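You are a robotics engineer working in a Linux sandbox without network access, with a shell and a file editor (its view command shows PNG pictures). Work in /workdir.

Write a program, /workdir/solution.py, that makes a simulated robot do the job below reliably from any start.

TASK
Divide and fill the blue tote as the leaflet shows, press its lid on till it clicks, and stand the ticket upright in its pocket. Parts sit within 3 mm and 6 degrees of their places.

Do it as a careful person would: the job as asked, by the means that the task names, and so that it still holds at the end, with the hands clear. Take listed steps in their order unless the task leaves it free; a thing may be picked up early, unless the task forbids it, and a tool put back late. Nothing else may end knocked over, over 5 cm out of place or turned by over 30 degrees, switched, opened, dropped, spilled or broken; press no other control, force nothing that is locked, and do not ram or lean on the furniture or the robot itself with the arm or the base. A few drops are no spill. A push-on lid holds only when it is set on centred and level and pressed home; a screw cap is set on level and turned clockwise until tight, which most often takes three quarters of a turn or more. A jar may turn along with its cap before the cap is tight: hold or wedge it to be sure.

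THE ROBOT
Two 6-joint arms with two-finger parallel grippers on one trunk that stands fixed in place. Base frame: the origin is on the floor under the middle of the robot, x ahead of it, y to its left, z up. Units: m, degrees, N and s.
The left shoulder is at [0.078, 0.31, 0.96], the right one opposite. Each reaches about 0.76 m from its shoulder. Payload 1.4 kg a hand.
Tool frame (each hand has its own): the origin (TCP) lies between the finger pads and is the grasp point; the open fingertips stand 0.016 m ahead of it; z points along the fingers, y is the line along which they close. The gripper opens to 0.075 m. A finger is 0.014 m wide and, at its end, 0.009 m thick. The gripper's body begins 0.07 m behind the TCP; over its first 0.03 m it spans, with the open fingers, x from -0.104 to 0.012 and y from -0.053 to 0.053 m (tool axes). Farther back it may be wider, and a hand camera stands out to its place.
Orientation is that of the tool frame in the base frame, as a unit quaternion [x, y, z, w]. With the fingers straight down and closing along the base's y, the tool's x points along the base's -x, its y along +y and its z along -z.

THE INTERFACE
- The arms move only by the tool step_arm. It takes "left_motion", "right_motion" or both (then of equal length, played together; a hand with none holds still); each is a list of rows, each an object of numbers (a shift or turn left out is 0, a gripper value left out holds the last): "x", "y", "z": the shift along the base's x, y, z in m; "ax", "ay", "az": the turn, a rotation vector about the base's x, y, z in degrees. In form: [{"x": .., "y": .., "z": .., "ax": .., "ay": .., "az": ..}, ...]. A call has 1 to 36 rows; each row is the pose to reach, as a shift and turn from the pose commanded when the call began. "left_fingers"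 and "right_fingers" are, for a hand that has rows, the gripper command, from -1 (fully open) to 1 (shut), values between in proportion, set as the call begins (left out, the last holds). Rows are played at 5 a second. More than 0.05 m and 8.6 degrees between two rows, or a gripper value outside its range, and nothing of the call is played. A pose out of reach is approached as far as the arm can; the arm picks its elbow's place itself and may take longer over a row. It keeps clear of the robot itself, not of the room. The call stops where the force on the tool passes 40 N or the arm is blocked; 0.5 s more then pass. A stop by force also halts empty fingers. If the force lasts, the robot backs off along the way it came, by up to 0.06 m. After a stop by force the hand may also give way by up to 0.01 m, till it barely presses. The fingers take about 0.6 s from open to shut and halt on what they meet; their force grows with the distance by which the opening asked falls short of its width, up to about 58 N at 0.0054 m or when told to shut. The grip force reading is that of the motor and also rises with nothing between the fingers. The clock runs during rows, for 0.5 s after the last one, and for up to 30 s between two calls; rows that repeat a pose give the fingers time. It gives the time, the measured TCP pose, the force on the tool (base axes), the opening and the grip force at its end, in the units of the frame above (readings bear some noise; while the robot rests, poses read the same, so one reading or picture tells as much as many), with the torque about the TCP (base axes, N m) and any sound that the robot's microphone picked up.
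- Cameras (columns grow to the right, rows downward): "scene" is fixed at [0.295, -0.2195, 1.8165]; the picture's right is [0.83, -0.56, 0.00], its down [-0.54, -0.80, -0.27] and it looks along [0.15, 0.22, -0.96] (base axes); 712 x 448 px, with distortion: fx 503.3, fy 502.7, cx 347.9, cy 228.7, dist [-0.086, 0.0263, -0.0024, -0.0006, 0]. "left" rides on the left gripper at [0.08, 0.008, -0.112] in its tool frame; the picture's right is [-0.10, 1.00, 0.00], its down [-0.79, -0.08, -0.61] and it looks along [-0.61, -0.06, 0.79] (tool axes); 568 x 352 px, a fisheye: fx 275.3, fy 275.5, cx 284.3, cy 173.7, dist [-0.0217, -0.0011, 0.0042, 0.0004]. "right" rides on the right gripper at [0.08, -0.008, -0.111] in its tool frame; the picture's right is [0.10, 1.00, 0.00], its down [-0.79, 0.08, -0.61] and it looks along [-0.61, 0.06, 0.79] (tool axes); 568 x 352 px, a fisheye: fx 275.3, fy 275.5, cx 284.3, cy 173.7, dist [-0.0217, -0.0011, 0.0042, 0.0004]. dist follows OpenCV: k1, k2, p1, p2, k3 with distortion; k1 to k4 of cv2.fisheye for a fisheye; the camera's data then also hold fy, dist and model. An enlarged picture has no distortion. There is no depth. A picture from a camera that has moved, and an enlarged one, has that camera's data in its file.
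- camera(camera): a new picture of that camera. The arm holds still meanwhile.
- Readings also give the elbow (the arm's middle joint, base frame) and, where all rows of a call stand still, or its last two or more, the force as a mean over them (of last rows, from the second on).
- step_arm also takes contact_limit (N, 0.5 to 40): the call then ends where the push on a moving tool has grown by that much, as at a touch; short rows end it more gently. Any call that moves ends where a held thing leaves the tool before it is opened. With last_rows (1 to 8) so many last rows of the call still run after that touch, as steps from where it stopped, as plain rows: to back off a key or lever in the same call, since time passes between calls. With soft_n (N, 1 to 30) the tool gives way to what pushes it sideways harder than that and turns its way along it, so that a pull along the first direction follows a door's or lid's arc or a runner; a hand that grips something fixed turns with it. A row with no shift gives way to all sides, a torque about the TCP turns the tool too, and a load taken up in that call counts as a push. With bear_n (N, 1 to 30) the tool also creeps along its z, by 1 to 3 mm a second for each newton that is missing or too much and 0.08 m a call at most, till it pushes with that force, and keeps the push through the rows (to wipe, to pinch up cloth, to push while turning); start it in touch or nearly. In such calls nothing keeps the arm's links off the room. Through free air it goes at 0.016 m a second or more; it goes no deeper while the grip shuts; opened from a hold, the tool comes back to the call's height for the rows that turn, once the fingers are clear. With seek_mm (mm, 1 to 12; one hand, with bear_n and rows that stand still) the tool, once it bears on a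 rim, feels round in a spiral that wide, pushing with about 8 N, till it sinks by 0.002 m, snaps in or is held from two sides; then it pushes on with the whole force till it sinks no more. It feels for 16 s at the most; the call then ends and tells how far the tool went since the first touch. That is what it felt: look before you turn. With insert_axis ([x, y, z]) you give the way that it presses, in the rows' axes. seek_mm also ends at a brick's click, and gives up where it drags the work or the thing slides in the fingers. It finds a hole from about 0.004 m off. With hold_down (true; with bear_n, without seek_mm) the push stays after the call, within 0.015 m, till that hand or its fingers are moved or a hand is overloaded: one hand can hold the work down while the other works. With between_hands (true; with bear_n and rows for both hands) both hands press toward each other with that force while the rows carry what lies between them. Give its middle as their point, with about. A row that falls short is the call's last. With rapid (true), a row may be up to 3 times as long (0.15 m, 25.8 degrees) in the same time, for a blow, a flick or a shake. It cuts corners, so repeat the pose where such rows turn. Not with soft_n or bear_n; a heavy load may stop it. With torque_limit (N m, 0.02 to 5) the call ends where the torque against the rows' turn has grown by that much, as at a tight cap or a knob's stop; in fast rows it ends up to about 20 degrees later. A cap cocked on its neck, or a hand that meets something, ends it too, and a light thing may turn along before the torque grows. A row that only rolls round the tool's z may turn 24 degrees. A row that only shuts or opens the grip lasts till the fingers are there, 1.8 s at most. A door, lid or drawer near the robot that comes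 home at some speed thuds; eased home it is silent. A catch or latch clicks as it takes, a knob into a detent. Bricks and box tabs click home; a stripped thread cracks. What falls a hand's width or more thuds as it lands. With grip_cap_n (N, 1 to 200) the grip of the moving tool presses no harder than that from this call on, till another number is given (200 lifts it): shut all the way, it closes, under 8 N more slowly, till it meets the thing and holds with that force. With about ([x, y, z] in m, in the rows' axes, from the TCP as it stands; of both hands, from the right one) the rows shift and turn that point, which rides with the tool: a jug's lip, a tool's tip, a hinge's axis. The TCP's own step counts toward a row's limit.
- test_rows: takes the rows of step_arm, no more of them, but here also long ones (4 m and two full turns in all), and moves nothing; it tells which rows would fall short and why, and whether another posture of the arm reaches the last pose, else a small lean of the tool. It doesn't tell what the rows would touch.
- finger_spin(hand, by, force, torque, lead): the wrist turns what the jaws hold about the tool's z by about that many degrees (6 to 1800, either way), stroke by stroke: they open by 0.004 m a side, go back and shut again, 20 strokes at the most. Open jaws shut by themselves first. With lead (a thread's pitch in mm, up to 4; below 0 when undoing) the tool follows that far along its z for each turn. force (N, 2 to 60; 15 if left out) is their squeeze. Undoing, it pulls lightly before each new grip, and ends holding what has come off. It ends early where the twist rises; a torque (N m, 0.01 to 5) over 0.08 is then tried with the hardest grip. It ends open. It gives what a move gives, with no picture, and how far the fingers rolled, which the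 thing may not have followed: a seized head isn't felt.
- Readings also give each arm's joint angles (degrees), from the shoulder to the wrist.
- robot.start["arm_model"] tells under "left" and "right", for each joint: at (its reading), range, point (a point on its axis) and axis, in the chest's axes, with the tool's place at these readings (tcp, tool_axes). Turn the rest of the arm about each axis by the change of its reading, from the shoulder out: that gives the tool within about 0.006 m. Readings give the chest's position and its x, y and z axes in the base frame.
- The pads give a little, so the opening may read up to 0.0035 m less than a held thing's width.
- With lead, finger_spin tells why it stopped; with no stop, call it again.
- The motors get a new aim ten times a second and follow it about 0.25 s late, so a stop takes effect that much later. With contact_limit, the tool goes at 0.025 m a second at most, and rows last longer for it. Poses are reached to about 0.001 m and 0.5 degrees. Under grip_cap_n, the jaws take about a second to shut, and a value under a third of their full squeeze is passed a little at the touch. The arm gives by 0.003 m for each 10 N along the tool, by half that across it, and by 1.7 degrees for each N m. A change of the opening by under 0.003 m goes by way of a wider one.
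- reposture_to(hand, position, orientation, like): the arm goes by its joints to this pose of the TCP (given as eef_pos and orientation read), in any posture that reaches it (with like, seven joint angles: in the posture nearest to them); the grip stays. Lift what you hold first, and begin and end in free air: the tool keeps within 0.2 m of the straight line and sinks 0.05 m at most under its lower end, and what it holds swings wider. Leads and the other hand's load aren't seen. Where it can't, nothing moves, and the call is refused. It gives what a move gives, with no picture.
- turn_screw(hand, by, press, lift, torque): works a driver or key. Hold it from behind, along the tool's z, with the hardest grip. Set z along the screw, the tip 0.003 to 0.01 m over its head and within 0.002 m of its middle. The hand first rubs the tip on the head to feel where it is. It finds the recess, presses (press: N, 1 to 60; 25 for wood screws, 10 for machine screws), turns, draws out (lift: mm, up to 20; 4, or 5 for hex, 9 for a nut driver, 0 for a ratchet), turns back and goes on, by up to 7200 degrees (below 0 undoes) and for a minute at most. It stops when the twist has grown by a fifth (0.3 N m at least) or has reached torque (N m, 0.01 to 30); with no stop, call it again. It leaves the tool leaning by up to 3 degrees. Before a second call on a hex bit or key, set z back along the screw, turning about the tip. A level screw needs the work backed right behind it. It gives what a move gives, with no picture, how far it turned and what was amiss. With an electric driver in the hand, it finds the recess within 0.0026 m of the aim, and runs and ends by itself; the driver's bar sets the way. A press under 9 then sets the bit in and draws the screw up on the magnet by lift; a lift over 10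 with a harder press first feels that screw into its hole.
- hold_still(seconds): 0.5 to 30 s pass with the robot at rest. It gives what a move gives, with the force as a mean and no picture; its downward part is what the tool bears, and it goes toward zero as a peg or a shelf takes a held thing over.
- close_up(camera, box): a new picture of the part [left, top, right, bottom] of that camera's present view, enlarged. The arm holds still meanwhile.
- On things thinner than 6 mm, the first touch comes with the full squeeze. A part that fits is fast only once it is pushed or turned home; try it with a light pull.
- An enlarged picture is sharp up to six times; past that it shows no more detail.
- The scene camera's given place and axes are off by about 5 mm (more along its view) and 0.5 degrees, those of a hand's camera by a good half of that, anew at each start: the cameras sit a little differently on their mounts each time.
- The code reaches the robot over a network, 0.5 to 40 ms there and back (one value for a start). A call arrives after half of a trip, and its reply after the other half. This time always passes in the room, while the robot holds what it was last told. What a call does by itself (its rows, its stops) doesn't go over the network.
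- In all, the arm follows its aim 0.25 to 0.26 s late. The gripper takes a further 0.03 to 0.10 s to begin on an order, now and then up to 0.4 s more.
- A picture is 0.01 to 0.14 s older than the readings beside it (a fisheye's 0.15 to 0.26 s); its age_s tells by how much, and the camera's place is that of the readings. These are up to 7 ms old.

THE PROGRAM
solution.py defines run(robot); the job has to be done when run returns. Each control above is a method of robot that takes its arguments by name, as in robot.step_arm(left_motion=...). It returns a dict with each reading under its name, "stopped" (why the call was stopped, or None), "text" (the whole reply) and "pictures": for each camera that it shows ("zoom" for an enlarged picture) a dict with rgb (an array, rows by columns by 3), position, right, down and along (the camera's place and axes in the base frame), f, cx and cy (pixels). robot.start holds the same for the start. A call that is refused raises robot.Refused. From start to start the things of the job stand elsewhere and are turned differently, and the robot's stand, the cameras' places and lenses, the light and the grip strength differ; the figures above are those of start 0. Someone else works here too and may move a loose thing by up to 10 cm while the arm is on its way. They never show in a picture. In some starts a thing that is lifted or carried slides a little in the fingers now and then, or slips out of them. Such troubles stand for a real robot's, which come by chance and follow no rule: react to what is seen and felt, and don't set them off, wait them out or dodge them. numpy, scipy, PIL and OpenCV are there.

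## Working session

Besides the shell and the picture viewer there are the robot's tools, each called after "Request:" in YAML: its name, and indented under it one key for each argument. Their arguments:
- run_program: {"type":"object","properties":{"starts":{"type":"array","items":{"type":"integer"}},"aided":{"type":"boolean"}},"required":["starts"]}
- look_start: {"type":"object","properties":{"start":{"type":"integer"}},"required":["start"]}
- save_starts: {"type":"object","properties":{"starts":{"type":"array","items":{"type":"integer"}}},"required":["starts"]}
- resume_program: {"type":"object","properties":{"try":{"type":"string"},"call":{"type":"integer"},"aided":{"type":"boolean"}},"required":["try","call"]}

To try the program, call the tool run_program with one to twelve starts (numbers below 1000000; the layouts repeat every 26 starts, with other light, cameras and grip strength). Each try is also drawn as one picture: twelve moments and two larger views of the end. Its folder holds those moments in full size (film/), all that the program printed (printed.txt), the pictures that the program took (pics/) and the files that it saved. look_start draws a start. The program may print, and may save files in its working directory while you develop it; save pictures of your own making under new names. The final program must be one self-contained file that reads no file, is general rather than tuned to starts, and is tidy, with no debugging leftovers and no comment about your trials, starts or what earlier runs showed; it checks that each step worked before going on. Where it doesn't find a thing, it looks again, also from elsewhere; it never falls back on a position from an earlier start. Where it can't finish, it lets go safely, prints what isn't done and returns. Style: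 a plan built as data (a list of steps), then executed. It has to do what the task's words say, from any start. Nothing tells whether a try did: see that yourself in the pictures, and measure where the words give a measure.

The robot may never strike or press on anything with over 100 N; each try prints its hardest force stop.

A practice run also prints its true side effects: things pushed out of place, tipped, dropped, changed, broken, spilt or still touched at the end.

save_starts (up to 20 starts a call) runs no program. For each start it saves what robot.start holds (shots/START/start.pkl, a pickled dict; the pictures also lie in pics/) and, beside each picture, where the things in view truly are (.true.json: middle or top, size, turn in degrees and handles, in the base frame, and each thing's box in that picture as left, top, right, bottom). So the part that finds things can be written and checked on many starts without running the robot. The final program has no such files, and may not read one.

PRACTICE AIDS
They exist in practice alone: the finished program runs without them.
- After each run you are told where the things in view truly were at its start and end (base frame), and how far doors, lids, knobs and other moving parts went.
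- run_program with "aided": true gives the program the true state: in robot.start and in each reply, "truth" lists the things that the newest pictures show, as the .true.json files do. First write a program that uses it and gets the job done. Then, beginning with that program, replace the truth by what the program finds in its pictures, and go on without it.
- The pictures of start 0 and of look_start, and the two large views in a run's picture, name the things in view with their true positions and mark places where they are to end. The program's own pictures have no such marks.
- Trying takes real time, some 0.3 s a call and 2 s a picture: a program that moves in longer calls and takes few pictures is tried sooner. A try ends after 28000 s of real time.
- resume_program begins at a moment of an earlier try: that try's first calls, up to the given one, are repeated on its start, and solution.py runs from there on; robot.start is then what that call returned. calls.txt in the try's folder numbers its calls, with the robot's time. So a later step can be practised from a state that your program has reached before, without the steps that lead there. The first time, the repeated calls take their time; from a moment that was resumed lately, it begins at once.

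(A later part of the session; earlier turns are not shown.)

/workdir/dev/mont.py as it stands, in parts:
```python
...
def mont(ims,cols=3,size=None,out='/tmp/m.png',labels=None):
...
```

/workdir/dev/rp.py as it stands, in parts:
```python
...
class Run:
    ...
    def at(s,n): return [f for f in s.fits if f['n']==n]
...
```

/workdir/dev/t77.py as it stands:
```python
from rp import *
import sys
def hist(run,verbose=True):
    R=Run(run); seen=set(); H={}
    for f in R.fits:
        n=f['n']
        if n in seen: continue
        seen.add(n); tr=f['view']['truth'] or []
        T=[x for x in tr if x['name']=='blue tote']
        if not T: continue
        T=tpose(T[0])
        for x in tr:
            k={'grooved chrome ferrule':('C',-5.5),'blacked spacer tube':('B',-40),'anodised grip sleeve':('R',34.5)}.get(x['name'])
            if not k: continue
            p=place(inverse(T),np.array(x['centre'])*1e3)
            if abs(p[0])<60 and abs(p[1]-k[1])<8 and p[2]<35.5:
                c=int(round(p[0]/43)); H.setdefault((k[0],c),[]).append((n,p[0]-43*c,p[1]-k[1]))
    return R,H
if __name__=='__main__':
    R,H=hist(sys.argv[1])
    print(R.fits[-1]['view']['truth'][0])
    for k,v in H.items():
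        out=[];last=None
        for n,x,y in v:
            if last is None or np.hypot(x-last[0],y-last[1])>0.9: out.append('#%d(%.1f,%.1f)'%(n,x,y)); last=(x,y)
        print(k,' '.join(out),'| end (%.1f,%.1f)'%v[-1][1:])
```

Request:
run_program:
  starts: [205,214,213]
  aided: true

```text
start 205: the program ran to its end; ended at 1229 s after 624 calls; force stops 0; side effects: none; picture: runs/050_start205/film.png
truly, at the start (base frame, m): blue tote middle [0.487, 0.178, 0.765], turned -93.0 degrees; long divider middle [0.535, 0.452, 0.765], turned -115.0 degrees; short divider middle [0.604, 0.42, 0.765], turned -115.0 degrees; long divider middle [0.569, 0.436, 0.765], turned -115.0 degrees; short divider middle [0.638, 0.404, 0.765], turned -115.0 degrees; blacked spacer tube middle [0.603, -0.044, 0.77], turned 33.0 degrees; blacked spacer tube middle [0.405, -0.039, 0.77], turned 72.0 degrees; blacked spacer tube middle [0.484, -0.157, 0.77], turned 114.0 degrees; grooved chrome ferrule middle [0.64, 0.103, 0.77], turned 5.0 degrees; grooved chrome ferrule middle [0.372, 0.099, 0.77], turned -21.0 degrees; grooved chrome ferrule middle [0.431, 0.339, 0.77], turned -139.0 degrees; anodised grip sleeve middle [0.668, 0.005, 0.77], turned -12.0 degrees; anodised grip sleeve middle [0.422, 0.016, 0.77], turned 70.0 degrees; anodised grip sleeve middle [0.472, -0.079, 0.77], turned 25.0 degrees; batch ticket middle [0.5, 0.468, 0.768], turned -115.0 degrees; tote lid middle [0.662, 0.21, 0.767], turned -92.0 degrees
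truly, at the end (base frame, m): blue tote middle [0.49, 0.176, 0.765], turned -14.0 degrees; short divider middle [0.47, 0.187, 0.766], turned 75.0 degrees; long divider middle [0.485, 0.158, 0.766], turned 166.0 degrees; short divider middle [0.512, 0.176, 0.766], turned 75.0 degrees; blacked spacer tube middle [0.481, 0.141, 0.777], turned 43.0 degrees; blacked spacer tube middle [0.439, 0.156, 0.777], turned 151.0 degrees; grooved chrome ferrule middle [0.49, 0.175, 0.777], turned -64.0 degrees; grooved chrome ferrule middle [0.448, 0.186, 0.777], turned 101.0 degrees; anodised grip sleeve middle [0.46, 0.224, 0.777], turned 87.0 degrees; anodised grip sleeve middle [0.498, 0.216, 0.777], turned 118.0 degrees; batch ticket middle [0.476, 0.12, 0.769], turned 165.0 degrees; tote lid middle [0.491, 0.181, 0.808], turned -14.0 degrees; nail box middle [0.452, -0.545, 0.751], turned -82.0 degrees; divider stand middle [0.536, 0.449, 0.749], turned -134.0 degrees; pin packet middle [0.537, -0.545, 0.749], turned -102.0 degrees; white mailer left inner wall middle [0.514, -0.644, 0.741], turned to 0.0 degrees (shut 90.0, open 0.0)
truly, parts that move: white mailer left inner wall turns from 90 (shut) to 0 (open) degrees: 0 at the start, 0 to 0 on the way, 0 at the end
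#175 FOUND red sleeve [474.1 -34.  740. ] [ 52.8 -56.5   0. ] 0 [(0.65, 152)]
Trouble while trying to stand a red sleeve in its cell: the red sleeve wasn't where it had been
#224 SHIFT red sleeve left 22 180 58 [-0.3  0.1]
#244 SHIFT red sleeve left 22 180 58 [ 0.4 -0.1]
#340 SHIFT chrome ferrule left 22 135 52 [1.5 0.5]
#360 SHIFT chrome ferrule left 22 135 52 [ 1.7 -0.1]
#378 SHIFT chrome ferrule left 22 135 52 [ 2.2 -2. ]
#469 SHIFT black tube left 22 120 35.0 [-1.3 -0.7]
#489 SHIFT black tube left 22 -120 35.0 [-3.5  1.9]
#509 SHIFT black tube left 22 135 47.0 [3.5 0.4]
#530 SHIFT black tube right 34 -90 35.0 [-0.1  0.7]
The tote is filled and shut, and the ticket stands in its pocket.
calls 624 time 1229.2

start 214: the program ran to its end; ended at 513 s after 200 calls; force stops 0; side effects: none; picture: runs/050_start214/film.png
truly, at the start (base frame, m): blue tote middle [0.388, 0.071, 0.765], turned 92.0 degrees; long divider middle [0.378, 0.329, 0.765], turned -85.0 degrees; short divider middle [0.453, 0.335, 0.765], turned -85.0 degrees; long divider middle [0.416, 0.332, 0.765], turned -85.0 degrees; short divider middle [0.491, 0.339, 0.765], turned -85.0 degrees; blacked spacer tube middle [0.373, 0.231, 0.77], turned -172.0 degrees; blacked spacer tube middle [0.499, -0.127, 0.77], turned 80.0 degrees; blacked spacer tube middle [0.485, -0.208, 0.77], turned 168.0 degrees; grooved chrome ferrule middle [0.417, -0.107, 0.77], turned 13.0 degrees; grooved chrome ferrule middle [0.37, -0.294, 0.77], turned -103.0 degrees; grooved chrome ferrule middle [0.61, 0.253, 0.77], turned -61.0 degrees; anodised grip sleeve middle [0.395, -0.237, 0.77], turned 15.0 degrees; anodised grip sleeve middle [0.624, -0.056, 0.77], turned -34.0 degrees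; anodised grip sleeve middle [0.357, -0.101, 0.77], turned 100.0 degrees; batch ticket middle [0.34, 0.326, 0.768], turned -85.0 degrees; tote lid middle [0.594, 0.09, 0.767], turned -90.0 degrees
truly, at the end (base frame, m): blue tote middle [0.384, 0.079, 0.765], turned 144.0 degrees; long divider middle [0.373, 0.064, 0.766], turned 144.0 degrees; short divider middle [0.398, 0.062, 0.766], turned -126.0 degrees; long divider middle [0.395, 0.094, 0.766], turned 144.0 degrees; short divider middle [0.363, 0.087, 0.766], turned -126.0 degrees; blacked spacer tube middle [0.373, 0.231, 0.77], turned -172.0 degrees; blacked spacer tube middle [0.499, -0.127, 0.77], turned 80.0 degrees; blacked spacer tube middle [0.485, -0.208, 0.77], turned 168.0 degrees; grooved chrome ferrule middle [0.417, -0.107, 0.77], turned 13.0 degrees; grooved chrome ferrule middle [0.37, -0.294, 0.77], turned -103.0 degrees; grooved chrome ferrule middle [0.61, 0.253, 0.77], turned -61.0 degrees; anodised grip sleeve middle [0.36, 0.047, 0.777], turned 54.0 degrees; anodised grip sleeve middle [0.449, -0.099, 0.757], turned -152.0 degrees; anodised grip sleeve middle [0.393, 0.022, 0.777], turned 120.0 degrees; batch ticket middle [0.337, 0.325, 0.768], turned -85.0 degrees; tote lid middle [0.594, 0.092, 0.767], turned -90.0 degrees
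#133 FOUND red sleeve [ 338.8 -179.8  740. ] [-12.1 -69.7   0. ] 0 [(0.74, 164)]
Trouble while trying to stand a red sleeve in its cell: the red sleeve wasn't where it had been
Trouble while trying to stand a red sleeve in its cell: the right arm stopped: stopped in row 9 (right hand): the held thing left the tool; the commanded pose is now the measured one
#192 DROP red sleeve [615.4 -71.9 816. ] [-269.5  -30.9   70.2]
#199 FOUND red sleeve [ 457.4 -137.2  758. ] [-158.   -65.4   18. ] 90 [(0.62, 127), (0.57, 129), (0.62, 167)]
Trouble while trying to stand a red sleeve in its cell: the red sleeve is out of reach
Trouble while trying to stand a red sleeve in its cell: the red sleeve is out of reach
Trouble while trying to stand a red sleeve in its cell: the red sleeve is out of reach
Trouble while trying to stand a red sleeve in its cell: the red sleeve is out of reach
Trouble while trying to stand a red sleeve in its cell: the red sleeve is out of reach
Trouble while trying to stand a red sleeve in its cell: the red sleeve is out of reach
Not done: stand a red sleeve in its cell; see that a red sleeve has kept its place; stand a chrome ferrule in its cell; see that a chrome ferrule has kept its place; stand a black tube in its cell; see that a black tube has kept its place; press the lid on till it clicks; stand the ticket in its pocket; see that the ticket stands upright
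calls 200 time 512.7

start 213: the program ran to its end; ended at 1328 s after 644 calls; force stops 0; side effects: none; picture: runs/050_start213/film.png
truly, at the start (base frame, m): blue tote middle [0.427, 0.14, 0.765], turned -90.0 degrees; long divider middle [0.42, 0.392, 0.765], turned -103.0 degrees; short divider middle [0.494, 0.375, 0.765], turned -103.0 degrees; long divider middle [0.457, 0.383, 0.765], turned -103.0 degrees; short divider middle [0.531, 0.366, 0.765], turned -103.0 degrees; blacked spacer tube middle [0.465, -0.029, 0.77], turned -138.0 degrees; blacked spacer tube middle [0.322, 0.177, 0.77], turned -14.0 degrees; blacked spacer tube middle [0.596, -0.111, 0.77], turned 9.0 degrees; grooved chrome ferrule middle [0.397, -0.028, 0.77], turned -66.0 degrees; grooved chrome ferrule middle [0.568, -0.005, 0.77], turned 139.0 degrees; grooved chrome ferrule middle [0.478, -0.108, 0.77], turned 40.0 degrees; anodised grip sleeve middle [0.517, -0.199, 0.77], turned -158.0 degrees; anodised grip sleeve middle [0.342, 0.264, 0.77], turned -28.0 degrees; anodised grip sleeve middle [0.41, -0.129, 0.77], turned 166.0 degrees; batch ticket middle [0.383, 0.4, 0.768], turned -103.0 degrees; tote lid middle [0.593, 0.116, 0.767], turned -102.0 degrees
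truly, at the end (base frame, m): blue tote middle [0.43, 0.142, 0.765], turned -24.0 degrees; long divider middle [0.437, 0.158, 0.766], turned 156.0 degrees; short divider middle [0.412, 0.155, 0.766], turned 66.0 degrees; long divider middle [0.422, 0.124, 0.766], turned 156.0 degrees; short divider middle [0.451, 0.138, 0.766], turned 66.0 degrees; blacked spacer tube middle [0.416, 0.111, 0.777], turned -100.0 degrees; blacked spacer tube middle [0.375, 0.128, 0.777], turned -22.0 degrees; blacked spacer tube middle [0.456, 0.094, 0.777], turned 31.0 degrees; grooved chrome ferrule middle [0.43, 0.14, 0.777], turned -108.0 degrees; grooved chrome ferrule middle [0.39, 0.161, 0.777], turned 77.0 degrees; anodised grip sleeve middle [0.407, 0.194, 0.777], turned -151.0 degrees; anodised grip sleeve middle [0.446, 0.177, 0.777], turned 23.0 degrees; anodised grip sleeve middle [0.486, 0.162, 0.777], turned 170.0 degrees; batch ticket middle [0.408, 0.088, 0.769], turned 156.0 degrees; tote lid middle [0.432, 0.146, 0.808], turned 157.0 degrees; divider stand middle [0.464, 0.382, 0.749], turned -100.0 degrees
Trouble while trying to stand a red sleeve in its cell: the left arm stopped: stopped in row 9 (left hand): the held thing left the tool; the commanded pose is now the measured one
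#156 DROP red sleeve [ 406.2 -122.2  826.4] [  90.  -261.3   82.4]
#160 FOUND red sleeve [446.4 -87.7 758. ] [40.2 34.5 18. ] 90 [(0.65, 128), (0.82, 167)]
#205 RELAY red sleeve [446.4 -87.7 758. ] [591.1 228.9 758. ] left 105
#251 SHIFT red sleeve left 22 180 58 [-1.4 -1.3]
#271 SHIFT red sleeve left 22 180 58 [-1.1 -0.6]
#373 SHIFT chrome ferrule left 22 135 52 [ 0.1 -0.6]
#395 SHIFT chrome ferrule left 22 135 52 [ 0.3 -0.1]
#414 SHIFT chrome ferrule left 22 135 52 [ 5. -2.]
#501 SHIFT black tube left 22 120 35.0 [-2.2 -1.1]
#529 SHIFT black tube right 22 -90 35.0 [-0.  -0.3]
#550 SHIFT black tube right 22 -90 35.0 [-2.  -0.1]
The tote is filled and shut, and the ticket stands in its pocket.
calls 644 time 1327.5
```

```bash
cd /workdir/dev; cp -r src src_v14; for r in 050_start205 050_start213; do python3 t77.py $r | tail -9; grep -E "SHIFT|PLACED (red|chrome|black)" ../runs/$r/notes.txt | cut -c1-75 | tr '\n' ';' | sed 's/PLACED //g; s/True //g' | cut -c1-3000; echo; done
```

```text
('R', 0) #168(2.0,-0.9) #243(1.0,-1.2) #254(0.1,-1.4) #350(-2.6,1.0) | end (-1.9,1.0)
('R', -1) #203(0.4,-0.4) #262(1.6,-1.2) #618(2.3,-0.4) | end (2.3,-0.4)
('R', 1) #223(-2.0,0.2) #254(-2.2,1.2) #618(-1.5,0.5) | end (-1.5,0.5)
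('C', 0) #286(1.0,0.5) #358(1.2,-0.5) #520(0.3,-0.7) | end (0.2,-0.7)
('C', -1) #313(-0.2,-1.0) | end (-0.2,-0.2)
('C', 1) #339(0.4,0.5) #350(-0.3,-0.7) #358(1.4,0.8) #378(1.2,-2.4) #396(-0.0,-1.7) | end (-0.1,-2.4)
('B', 0) #421(-1.1,0.3) #489(-3.8,2.7) #509(2.7,1.3) #529(0.4,-1.4) | end (-0.3,-1.4)
('B', -1) #446(-0.8,1.3) #550(-1.1,2.2) #618(-1.6,3.0) | end (-1.6,3.0)
('B', 1) #468(-1.2,2.5) #618(-1.8,1.7) | end (-1.8,1.7)
#168 red sleeve [ 1.5 33.2  3.9] [ 1.5 -1.3 -0.1 -0.   0.1 -0. ;#203 red sleeve [-43.9  34.6   3.7] [-0.9  0.1 -0.3 -0.   0.  -;#223 red sleeve [39.1 35.4  3.6] [-3.9  0.9 -0.4 -0.  -0.   0. ;#224 red sleeve [-0.8 34.5  3.6] [-0.8 -0.  -0.4  0.   0.   0. ;#224 SHIFT red sleeve left 22 180 58 [-0.3  0.1];#243 red sleeve [ 0.3 33.5  3.8] [ 0.3 -1.  -0.2 -0.   0.  -0. ;#244 red sleeve [-43.4  34.4   3.7] [-0.4 -0.1 -0.3  0.   0.  -;#244 SHIFT red sleeve left 22 180 58 [ 0.4 -0.1];#262 red sleeve [-41.8  33.4   3.8] [ 1.2 -1.1 -0.2  0.   0.   ;#263 red sleeve [40.7 34.7  3.8] [-2.3  0.2 -0.2 -0.1 -0.1 -0. ;#286 chrome ferrule [ 1.2 -4.1  4.1] [ 1.2  1.4  0.1 -0.   0.  ;#313 chrome ferrule [-42.4  -5.9   4. ] [ 0.6 -0.4 -0.  -0.  -0;#339 chrome ferrule [44.1 -5.8  4.1] [ 1.1 -0.3  0.1  0.  -0.  ;#340 chrome ferrule [ 1.5 -4.2  4.1] [ 1.5  1.3  0.1 -0.1 -0.  ;#340 SHIFT chrome ferrule left 22 135 52 [1.5 0.5];#358 chrome ferrule [ 1.1 -6.2  4.2] [ 1.1 -0.7  0.2 -0.   0.1 ;#359 chrome ferrule [-42.7  -6.1   4.2] [ 0.3 -0.6  0.2  0.   0;#360 chrome ferrule [44.1 -5.   4.1] [ 1.1  0.5  0.1 -0.   0.  ;#360 SHIFT chrome ferrule left 22 135 52 [ 1.7 -0.1];#378 chrome ferrule [44.6 -7.6  4.1] [ 1.6 -2.1  0.1  0.   0.  ;#378 SHIFT chrome ferrule left 22 135 52 [ 2.2 -2. ];#396 chrome ferrule [43.1 -7.6  4.2] [ 0.1 -2.1  0.2 -0.   0.  ;#421 black tube [ -1.7 -39.4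   4. ] [-1.7  0.6 -0.   0.   0.  -;#446 black tube [-44.  -40.    4.1] [-1.  -0.   0.1  0.  -0.  -;#468 black tube [ 41.3 -40.    4.2] [-1.7  0.   0.2  0.1 -0.  -;#469 black tube [ -1.6 -41.3   4.2] [-1.6 -1.3  0.2  0.1 -0.  -;#469 SHIFT black tube left 22 120 35.0 [-1.3 -0.7];#489 black tube [ -3.9 -37.4   3.9] [-3.9  2.6 -0.1 -0.   0.   ;#489 SHIFT black tube left 22 -120 35.0 [-3.5  1.9];#509 black tube [  3.  -40.3   4.1] [ 3.  -0.3  0.1  0.   0.1 -;#509 SHIFT black tube left 22 135 47.0 [3.5 0.4];#529 black tube [ -0.  -41.1   4. ] [-0.  -1.1 -0.   0.   0.  -;#530 black tube [-43.7 -38.7   4.1] [-0.7  1.3  0.1 -0.  -0.  -;#530 SHIFT black tube right 34 -90 35.0 [-0.1  0.7];#550 black tube [-43.7 -38.9   4.2] [-0.7  1.1  0.2  0.  -0.1 -;#551 black tube [ 41.4 -39.9   4.1] [-1.6  0.1  0.1  0.1 -0.  -;

('R', 0) #182(-0.1,-2.6) #238(-1.4,-2.1) #270(1.7,-1.8) #384(0.4,-1.3) | end (0.4,-1.3)
('R', -1) #205(-2.3,-1.9) #292(0.8,-1.6) | end (0.8,-1.6)
('R', 1) #250(1.3,0.8) #434(0.0,1.3) | end (0.0,1.3)
('C', 0) #314(-0.5,-1.1) #393(0.8,-1.6) | end (0.8,-1.6)
('C', -1) #338(-1.3,1.3) | end (-1.3,1.3)
('C', 1) #372(-0.1,-0.3) #414(5.2,-2.4) #434(1.4,1.4) | end (1.4,1.4)
('B', 0) #458(0.2,-0.2) #549(-0.2,0.7) | end (-0.2,0.7)
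('B', -1) #480(-1.6,-0.4) #568(-2.0,0.5) #638(-1.6,-0.4) | end (-1.6,-0.4)
('B', 1) #501(-2.1,-0.7) #528(-0.6,1.1) #638(0.3,1.5) | end (0.3,1.5)
#182 red sleeve [ 0.2 32.1  3.8] [ 0.2 -2.4 -0.2 -0.   0.   0. ;#205 red sleeve [-45.4  33.1   3.6] [-2.4 -1.4 -0.4  0.  -0.  -;#250 red sleeve [42.5 35.5  3.8] [-0.5  1.  -0.2 -0.   0.   0. ;#251 red sleeve [-1.9 33.2  3.3] [-1.9 -1.3 -0.7 -0.   0.1  0. ;#251 SHIFT red sleeve left 22 180 58 [-1.4 -1.3];#270 red sleeve [ 1.2 33.3  3.9] [ 1.2 -1.2 -0.1  0.   0.  -0. ;#271 red sleeve [-44.9  33.9   3.5] [-1.9 -0.6 -0.5 -0.   0.   ;#271 SHIFT red sleeve left 22 180 58 [-1.1 -0.6];#292 red sleeve [-42.3  33.9   3.7] [ 0.7 -0.6 -0.3  0.   0.   ;#293 red sleeve [43.6 35.4  3.9] [ 0.6  0.9 -0.1 -0.1 -0.  -0. ;#314 chrome ferrule [-0.5 -5.1  4. ] [-0.5  0.4  0.  -0.   0.1 ;#338 chrome ferrule [-43.6  -4.9   3.9] [-0.6  0.6 -0.1  0.  -0;#372 chrome ferrule [43.4 -6.4  4.1] [ 0.4 -0.9  0.1  0.1 -0.  ;#373 chrome ferrule [ 0.1 -6.9  4.1] [ 0.1 -1.4  0.1  0.1 -0.  ;#373 SHIFT chrome ferrule left 22 135 52 [ 0.1 -0.6];#393 chrome ferrule [ 0.6 -6.5  4.1] [ 0.6 -1.   0.1  0.   0.1 ;#394 chrome ferrule [-43.9  -3.4   4. ] [-0.9  2.1 -0.   0.   0;#395 chrome ferrule [42.7 -5.   4. ] [-0.3  0.5  0.  -0.   0.  ;#395 SHIFT chrome ferrule left 22 135 52 [ 0.3 -0.1];#414 chrome ferrule [47.7 -7.6  4. ] [ 4.7 -2.1  0.   0.   0.1 ;#414 SHIFT chrome ferrule left 22 135 52 [ 5. -2.];#434 chrome ferrule [44. -4.  4.] [ 1.   1.5 -0.  -0.   0.1 -0.;#458 black tube [ -0.3 -41.3   4.1] [-0.3 -1.3  0.1  0.1 -0.1  ;#480 black tube [-45.1 -41.    4.1] [-2.1 -1.   0.1  0.  -0.1 -;#501 black tube [ 40.4 -41.7   4. ] [-2.6 -1.7  0.   0.  -0.  -;#501 SHIFT black tube left 22 120 35.0 [-2.2 -1.1];#528 black tube [ 42.2 -38.3   4. ] [-0.8  1.7 -0.  -0.  -0.   ;#529 black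 tube [ -0.4 -39.6   4.1] [-0.4  0.4  0.1  0.  -0.   ;#529 SHIFT black tube right 22 -90 35.0 [-0.  -0.3];#549 black tube [ -0.5 -39.7   4.2] [-0.5  0.3  0.2  0.1 -0.1  ;#550 black tube [-45.  -41.    4.1] [-2.  -1.   0.1  0.1 -0.  -;#550 SHIFT black tube right 22 -90 35.0 [-2.  -0.1];#568 black tube [-44.7 -40.2   4.2] [-1.7 -0.2  0.2  0.  -0.1 -;#569 black tube [ 42.2 -39.5   4.1] [-0.8  0.5  0.1  0.  -0.   ;
```

```bash
cd /workdir/dev; awk '{n=substr($1,2)+0} n>=378 && n<=432' ../runs/050_start213/notes.txt | grep -v miss | cut -c1-130; echo;  awk '{n=substr($1,2)+0} n>=469 && n<=530' ../runs/050_start205/notes.txt | grep -v miss | cut -c1-130
```

```text
#378 hover tote [-1.4  0.9 -0.6 -0.2 -0.   0.2]
#379 down [-2.3  0.7 -0.6 -0.2 -0.1  0.2] 2.3
#380 width 29.4
#382 lower 29.0 [ 0.5 -0.5 26.6 -0.2  0.2  0.2] [0.1, 0.8, 0.7]
#383 lower 25.95052705301955 [ 0.2 -1.8 23.6 -0.4  0.3  0.2] [-0.1, 0.4, 1.0]
#384 HELD chrome ferrule 0.53 131 [-0.7 -0.3  0.   0.  -1.1 -0. ]
#385 lower 22.676877054237046 [-2.1 -4.5 15.6 -0.8  0.8  0.1] [-3.5, 0.5, -0.9]
#386 lower 20.83505022882514 [ 0.5 -1.4 14.6 -0.8  0.6  0.2] [-3.5, 1.1, -0.8]
#387 lower 17.0 [ 0.3 -2.1 11.4 -0.9  0.9  0.2] [-3.1, 2.0, -0.1]
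#388 lower 13.0 [ 2.  -0.2  8.5 -0.7  0.7  0.2] [-2.7, 1.3, -1.2]
#389 lower 6.0 [ 4.8  2.8  4.2 -0.3  0.3  0.2] [0.3, 0.5, 0.1]
#390 lower 3.4570357604321176 [ 2.6  1.   1.2 -0.4  0.4  0.1] [-1.3, 0.1, -0.5]
#393 PLACED chrome ferrule True [ 0.6 -6.5  4.1] [ 0.6 -1.   0.1  0.   0.1 -0. ]
#394 PLACED chrome ferrule True [-43.9  -3.4   4. ] [-0.9  2.1 -0.   0.   0.   0. ]
#395 PLACED chrome ferrule True [42.7 -5.   4. ] [-0.3  0.5  0.  -0.   0.  -0. ]
#395 SHIFT chrome ferrule left 22 135 52 [ 0.3 -0.1]
#397 hover tote [ 0.3 -0.2  0.6 -0.4 -0.4 -0.1]
#399 hover tote [-1.   0.6 -0.3 -0.5 -0.5  0.2]
#400 down [-2.4  0.9 -0.1 -0.1 -0.1  0.1] 2.4
#401 width 29.5
#403 lower 29.0 [-1.  -0.7 26.8 -0.4  0.5  0. ] [0.1, 0.8, 0.4]
#404 lower 25.87749819897481 [-0.3 -1.  23.  -0.4  0.5 -0.1] [1.0, 0.5, 0.7]
#405 HELD chrome ferrule 0.53 124 [-1.   0.   0.4 -0.   0.2 -0. ]
#406 lower 22.759936573793492 [ 1.2 -1.6 18.9 -0.5  0.7  0.2] [-4.6, 1.3, -2.8]
#407 lower 19.592564763687868 [ 0.8 -2.1 17.5 -0.6  0.9  0.2] [-4.7, 2.3, 0.1]
#408 lower 15.402446387544614 [ 0.9 -2.  13.8 -0.8  1.   0.2] [-3.3, 1.5, -1.1]
#409 lower 11.10158738294249 [ 1.4 -1.4 10.1 -0.8  1.1  0.2] [-2.6, 1.5, 0.4]
#410 lower 3.674733671882769 [ 4.1  1.5  4.9 -0.5  0.7  0.2] [-1.7, 0.3, 0.1]
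#411 lower 2.2350006817195753 [ 3.9  2.5  3.2 -0.2  0.5  0.3] [-1.9, 0.0, 0.7]
#414 PLACED chrome ferrule True [47.7 -7.6  4. ] [ 4.7 -2.1  0.   0.   0.1  0. ]
#414 SHIFT chrome ferrule left 22 135 52 [ 5. -2.]
#416 hover tote [ 0.6  1.4 -2.4 -0.2 -0.2 -0.2]
#418 hover tote [-1.5 -0.2  1.7 -0.2 -0.2  0.3]
#420 hover tote [ 0.4  0.4  0.9  0.1  0.2 -0.1]
#421 down [-0.3  0.9  0.5  0.1  0.2 -0.1] 0.3
#422 width 29.4
#424 lower 29.0 [-1.3 -3.1 20.8 -0.8  0.7  0.2] [2.9, -0.6, -0.2]
#425 lower 28.267793424112188 [ 3.   1.6 28.5 -0.4  0.4  0.2] [-4.1, 1.2, -1.3]
#426 HELD chrome ferrule 0.55 137 [ 0.1  0.1  0.7  0.  -1.6 -0. ]
#427 lower 22.81772588355225 [ 0.6  1.7 23.5 -0.7  0.3  0.2] [-3.9, 2.0, -1.0]
#428 lower 17.817076646797158 [ 1.6  1.7 19.6 -0.6  0.2  0.1] [-0.3, 0.9, 0.1]
#429 lower 12.768717606693553 [ 1.7  0.7 15.1 -0.6  0.2  0.1] [0.0, 0.2, 1.2]
#430 lower 7.923475903396138 [ 2.4  0.3  9.5 -0.6  0.2  0. ] [0.7, 0.1, 0.5]
#431 lower 2.52897284353424 [ 1.3  0.3  4.7 -0.7  0.3  0.1] [0.3, -0.3, 0.8]

#469 PLACED black tube True [ -1.6 -41.3   4.2] [-1.6 -1.3  0.2  0.1 -0.  -0. ]
#469 SHIFT black tube left 22 120 35.0 [-1.3 -0.7]
#472 hover tote [-2.2  2.9 -1.8 -0.5 -0.3  0.4]
#474 hover tote [ 3.1 -0.5  3.2  0.7  0.2 -0.3]
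#475 down [-0.2 -0.5 -0.1  0.1  0.  -0.1] 0.2
#476 width 24.2
#478 lower 29.0 [ 0.8 -1.7 30.5 -0.1  0.2  0.1] [2.4, -0.2, 0.5]
#479 lower 24.393149192802138 [ 0.8 -3.  24.8 -0.4  0.4  0. ] [-3.1, 1.0, -1.7]
#480 SLID black tube 0.42 [0.42, 0.4, 0.2, 0.16, 0.46, 0.4, 0.24, 0.2, 0.28, 0.36, 0.37, 0.17]
#480 HELD black tube 0.46 99 [10.1 -1.8 -3.3  0.1 -3.2  0. ]
#481 lower 21.742213008157524 [ 1.6 -4.4 21.4 -0.7 -0.7  0.3] [-4.6, 1.9, -1.0]
#482 lower 17.5717865727961 [ 1.5 -4.5 19.  -0.9 -0.6  0.3] [-3.8, 0.9, -0.5]
#483 lower 12.769996919695405 [ 1.  -3.8 15.1 -0.9 -0.5  0.4] [-0.4, -0.2, -0.3]
#484 lower 7.924509200253897 [ 2.8 -1.8 13.2 -0.6 -0.7  0.3] [-0.6, 0.9, 0.4]
#485 lower -0.7393908631834623 [ 3.6 -0.7  3.9 -0.5 -0.7  0.3] [0.6, -0.5, 0.5]
#486 lower -4.984475932229407 [ 3.  -0.1  0.9 -0.4 -0.8  0.4] [0.2, -0.3, 1.4]
#489 PLACED black tube True [ -3.9 -37.4   3.9] [-3.9  2.6 -0.1 -0.   0.   0. ]
#489 SHIFT black tube left 22 -120 35.0 [-3.5  1.9]
#492 hover tote [ 0.1  0.2 -2.7  0.6  0.3 -0.4]
#494 hover tote [ 0.3 -0.8  0.5  0.   0.2 -0.3]
#495 down [ 1.3 -1.3 -1.1  0.1  0.2 -0.3] -1.3
#496 width 24.299999999999997
#498 lower 29.0 [-0.3  3.3 27.6  0.4  0.1  0. ] [-3.3, 2.1, -1.0]
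#499 lower 25.57558310062482 [-0.5  3.9 21.   1.   0.4  0. ] [-4.0, 2.5, -1.2]
#500 SLID black tube 0.41 [0.42, 0.38, 0.22, 0.17, 0.36, 0.43, 0.22, 0.18, 0.28, 0.24, 0.18, 0.13]
#500 HELD black tube 0.41 90 [-0.9 -0.7 -0.9  0.1  0.3  0. ]
#501 lower 23.58634302052974 [-0.8  0.3 20.2  0.7  0.5  0.1] [-2.5, 2.4, -0.2]
#502 lower 19.889527303722797 [-0.7 -0.  16.7  0.9  0.5  0.1] [-2.3, 0.8, -0.6]
#503 lower 16.0142294909866 [ 1.1 -2.6 15.4  0.4  0.4  0.1] [-2.1, 0.5, 0.4]
#504 lower 11.042395552649122 [ 2.4 -3.5 11.7  0.1  0.2  0.1] [-0.4, -0.3, -0.2]
#505 lower 2.9573473031904545 [ 3.  -2.6  5.6 -0.   0.2  0.2] [0.8, -0.2, 1.1]
#506 lower -0.6721101263834328 [ 1.9 -1.8  1.   0.1  0.2  0.1] [-0.2, -0.4, 0.8]
#509 PLACED black tube True [  3.  -40.3   4.1] [ 3.  -0.3  0.1  0.   0.1 -0. ]
#509 SHIFT black tube left 22 135 47.0 [3.5 0.4]
#512 hover tote [ 1.2  4.6 -2.8 -0.6 -1.   0.1]
#514 hover tote [-2.2  0.4 -1.6 -0.6 -0.5  0. ]
#515 down [-1.   0.7  0.4 -0.3 -0.2 -0.2] 1.1
#516 width 23.599999999999998
#518 lower 29.0 [-1.5 -1.3 21.  -0.6  0.8 -0.2] [3.6, 0.9, -0.7]
#519 lower 28.19447069527814 [ 2.7  1.1 27.3 -0.4  0.5 -0.2] [-4.6, 0.6, -1.9]
#520 SLID black tube 0.4 [0.41, 0.41, 0.18, 0.13, 0.29, 0.36, 0.21, 0.17, 0.34, 0.28, 0.33, 0.12]
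#520 HELD black tube 0.4 96 [-0.4 -1.  -0.9  0.1 -0.   0. ]
#521 lower 23.96833868975914 [ 2.2 -0.1 25.6 -0.1  0.5  0. ] [-2.9, 1.7, -1.0]
#522 lower 18.142206684240136 [ 3.3  0.8 23.3 -0.   0.4  0. ] [-1.0, 0.8, 0.4]
#523 lower 11.633998092323964 [ 0.2  0.2 10.9 -0.1  0.4  0.2] [-0.3, -0.4, -0.1]
#524 lower 8.459789704224159 [2.2 0.8 8.7 0.1 0.2 0.1] [-0.8, 0.1, 0.5]
#525 lower 1.567375882873375 [ 1.  -0.2  0.8 -0.   0.4  0.1] [1.0, 0.7, 1.1]
#526 lower 1.8233154852241709 [ 0.4 -0.7  0.3 -0.1  0.4  0.1] [-0.6, 0.0, 0.3]
#529 PLACED black tube True [ -0.  -41.1   4. ] [-0.  -1.1 -0.   0.   0.  -0. ]
#530 PLACED black tube True [-43.7 -38.7   4.1] [-0.7  1.3  0.1 -0.  -0.  -0. ]
#530 SHIFT black tube right 34 -90 35.0 [-0.1  0.7]
```

```bash
cd /workdir/dev; grep -l "Not done" ../runs/0[345]*/printed.txt | while read f; do echo $f $(grep Trouble $f | tail -1 | cut -c1-140); done; python3 - <<'EOF'
from rp import *
R=Run('050_start214')
ns=[n for n in R.files if n>=190]; print(ns)
for n in ns:
    F=R.at(n)
    if F: print(n,R.calls[n-1]['time'] if n-1 in R.calls else '',[(t['centre'],t['yaw'],t['tilt']) for t in F[0]['view']['truth'] or [] if 'sleeve' in t['name'] and t['tilt']>20])
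mont([cv2.imread(R.files[n]) for n in ns[-4:]],4,400,labels=ns[-4:])
EOF
ls r*.py; cat r9.py | head -50
```

```text
../runs/030_start52/printed.txt Trouble while trying to press the lid on till it clicks: the lid is out of reach
../runs/030_start55/printed.txt Trouble while trying to stand a chrome ferrule in its cell: the chrome ferrule is out of reach
../runs/030_start62/printed.txt Trouble while trying to slot in a short divider: the short divider is out of reach
../runs/030_start74/printed.txt Trouble while trying to slot in a short divider: the short divider is out of reach
../runs/032_start105/printed.txt Trouble while trying to press the lid on till it clicks: the hand doesn't come to rest over the lid
../runs/032_start106/printed.txt Trouble while trying to stand a red sleeve in its cell: the red sleeve doesn't go into its cell
../runs/032_start111/printed.txt Trouble while trying to press the lid on till it clicks: the hand doesn't come to rest over the tote
../runs/032_start117/printed.txt Trouble while trying to stand a chrome ferrule in its cell: the tote wasn't where it had been
../runs/032_start128/printed.txt Trouble while trying to stand a chrome ferrule in its cell: the chrome ferrule is out of reach
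../runs/033_start105/printed.txt Trouble while trying to press the lid on till it clicks: the lid can't be found
../runs/033_start106/printed.txt Trouble while trying to slot in a short divider: the short divider doesn't go into its slots
../runs/033_start109/printed.txt Trouble while trying to slot in a short divider: the short divider doesn't go into its slots
../runs/033_start128/printed.txt Trouble while trying to slot in a short divider: the short divider doesn't go into its slots
../runs/034_start106/printed.txt Trouble while trying to stand a red sleeve in its cell: the red sleeve is out of reach
../runs/034_start128/printed.txt Trouble while trying to stand a chrome ferrule in its cell: the chrome ferrule is out of reach
../runs/035_start2/printed.txt Trouble while trying to stand a chrome ferrule in its cell: the fingers missed the chrome ferrule
../runs/035_start5/printed.txt Trouble while trying to stand a chrome ferrule in its cell: the hand doesn't come to rest over the chrome ferrule
../runs/036_start130/printed.txt Trouble while trying to slot in a short divider: the hand doesn't come to rest over the tote
../runs/036_start136/printed.txt Trouble while trying to slot in a short divider: the tote can't be found
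../runs/038_start16/printed.txt Trouble while trying to slot in a short divider: the short divider isn't seen in the fingers
../runs/041_start204/printed.txt Trouble while trying to stand a black tube in its cell: the black tube isn't seen in the fingers
../runs/041_start206/printed.txt Trouble while trying to stand a red sleeve in its cell: the red sleeve can't be found
../runs/042_start204/printed.txt Trouble while trying to stand a red sleeve in its cell: the tote wasn't where it had been
../runs/042_start206/printed.txt Trouble while trying to slot in a short divider: the short divider is out of reach
../runs/043_start215/printed.txt Trouble while trying to stand the ticket in its pocket: the ticket doesn't go into the pocket
../runs/043_start218/printed.txt Trouble while trying to slot in a short divider: the left arm stopped: stopped in row 4 (left hand): the held thing left the tool; the comma
../runs/044_start215/printed.txt Trouble while trying to stand the ticket in its pocket: the ticket doesn't go into the pocket
../runs/045_start206/printed.txt Trouble while trying to stand the ticket in its pocket: the ticket doesn't go into the pocket
../runs/045_start215/printed.txt Trouble while trying to stand the ticket in its pocket: the ticket doesn't go into the pocket
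../runs/045_start228/printed.txt Trouble while trying to stand the ticket in its pocket: the ticket doesn't go into the pocket
../runs/047_start232/printed.txt Trouble while trying to stand the ticket in its pocket: the rack wasn't where it had been
../runs/049_start205/printed.txt Trouble while trying to stand a chrome ferrule in its cell: the chrome ferrule is out of reach
../runs/050_start214/printed.txt Trouble while trying to stand a red sleeve in its cell: the red sleeve is out of reach
[194, 196, 199]
194 468.9 [([0.449, -0.099, 0.757], -152.0, 90)]
196 476.2 [([0.449, -0.099, 0.757], -152.0, 90)]
199 486.2 [([0.449, -0.099, 0.757], -152.0, 90)]
r1.py
r2.py
r3.py
r4.py
r5.py
r6.py
r7.py
r8.py
r9.py
rp.py
from rp import *
import sys
for name in sys.argv[1:]:
    R=Run(name); out=[]
    for f in R.fits:
        if f['last'] and tuple(f['spread']) in ((2,1,2,1,2,1),(5,2,6,2,8,2),(1,2,2,2,1,1),(2,5,6,8,2,2)):
            d=untwist(inverse(f['guess'])@f['pose'])
            if np.abs(d[:3]).max()>2.5 or np.abs(d[3:]).max()>3 or f['score']<0.45: out.append('#%d %s s%d %.2f %d %s'%(f['n'],f['name'][:6],f['spread'][2],f['score'],f['points'],np.round(d).astype(int).tolist()))
    print(name,len(out)); print('\n'.join('   '+o for o in out[:14]))
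```

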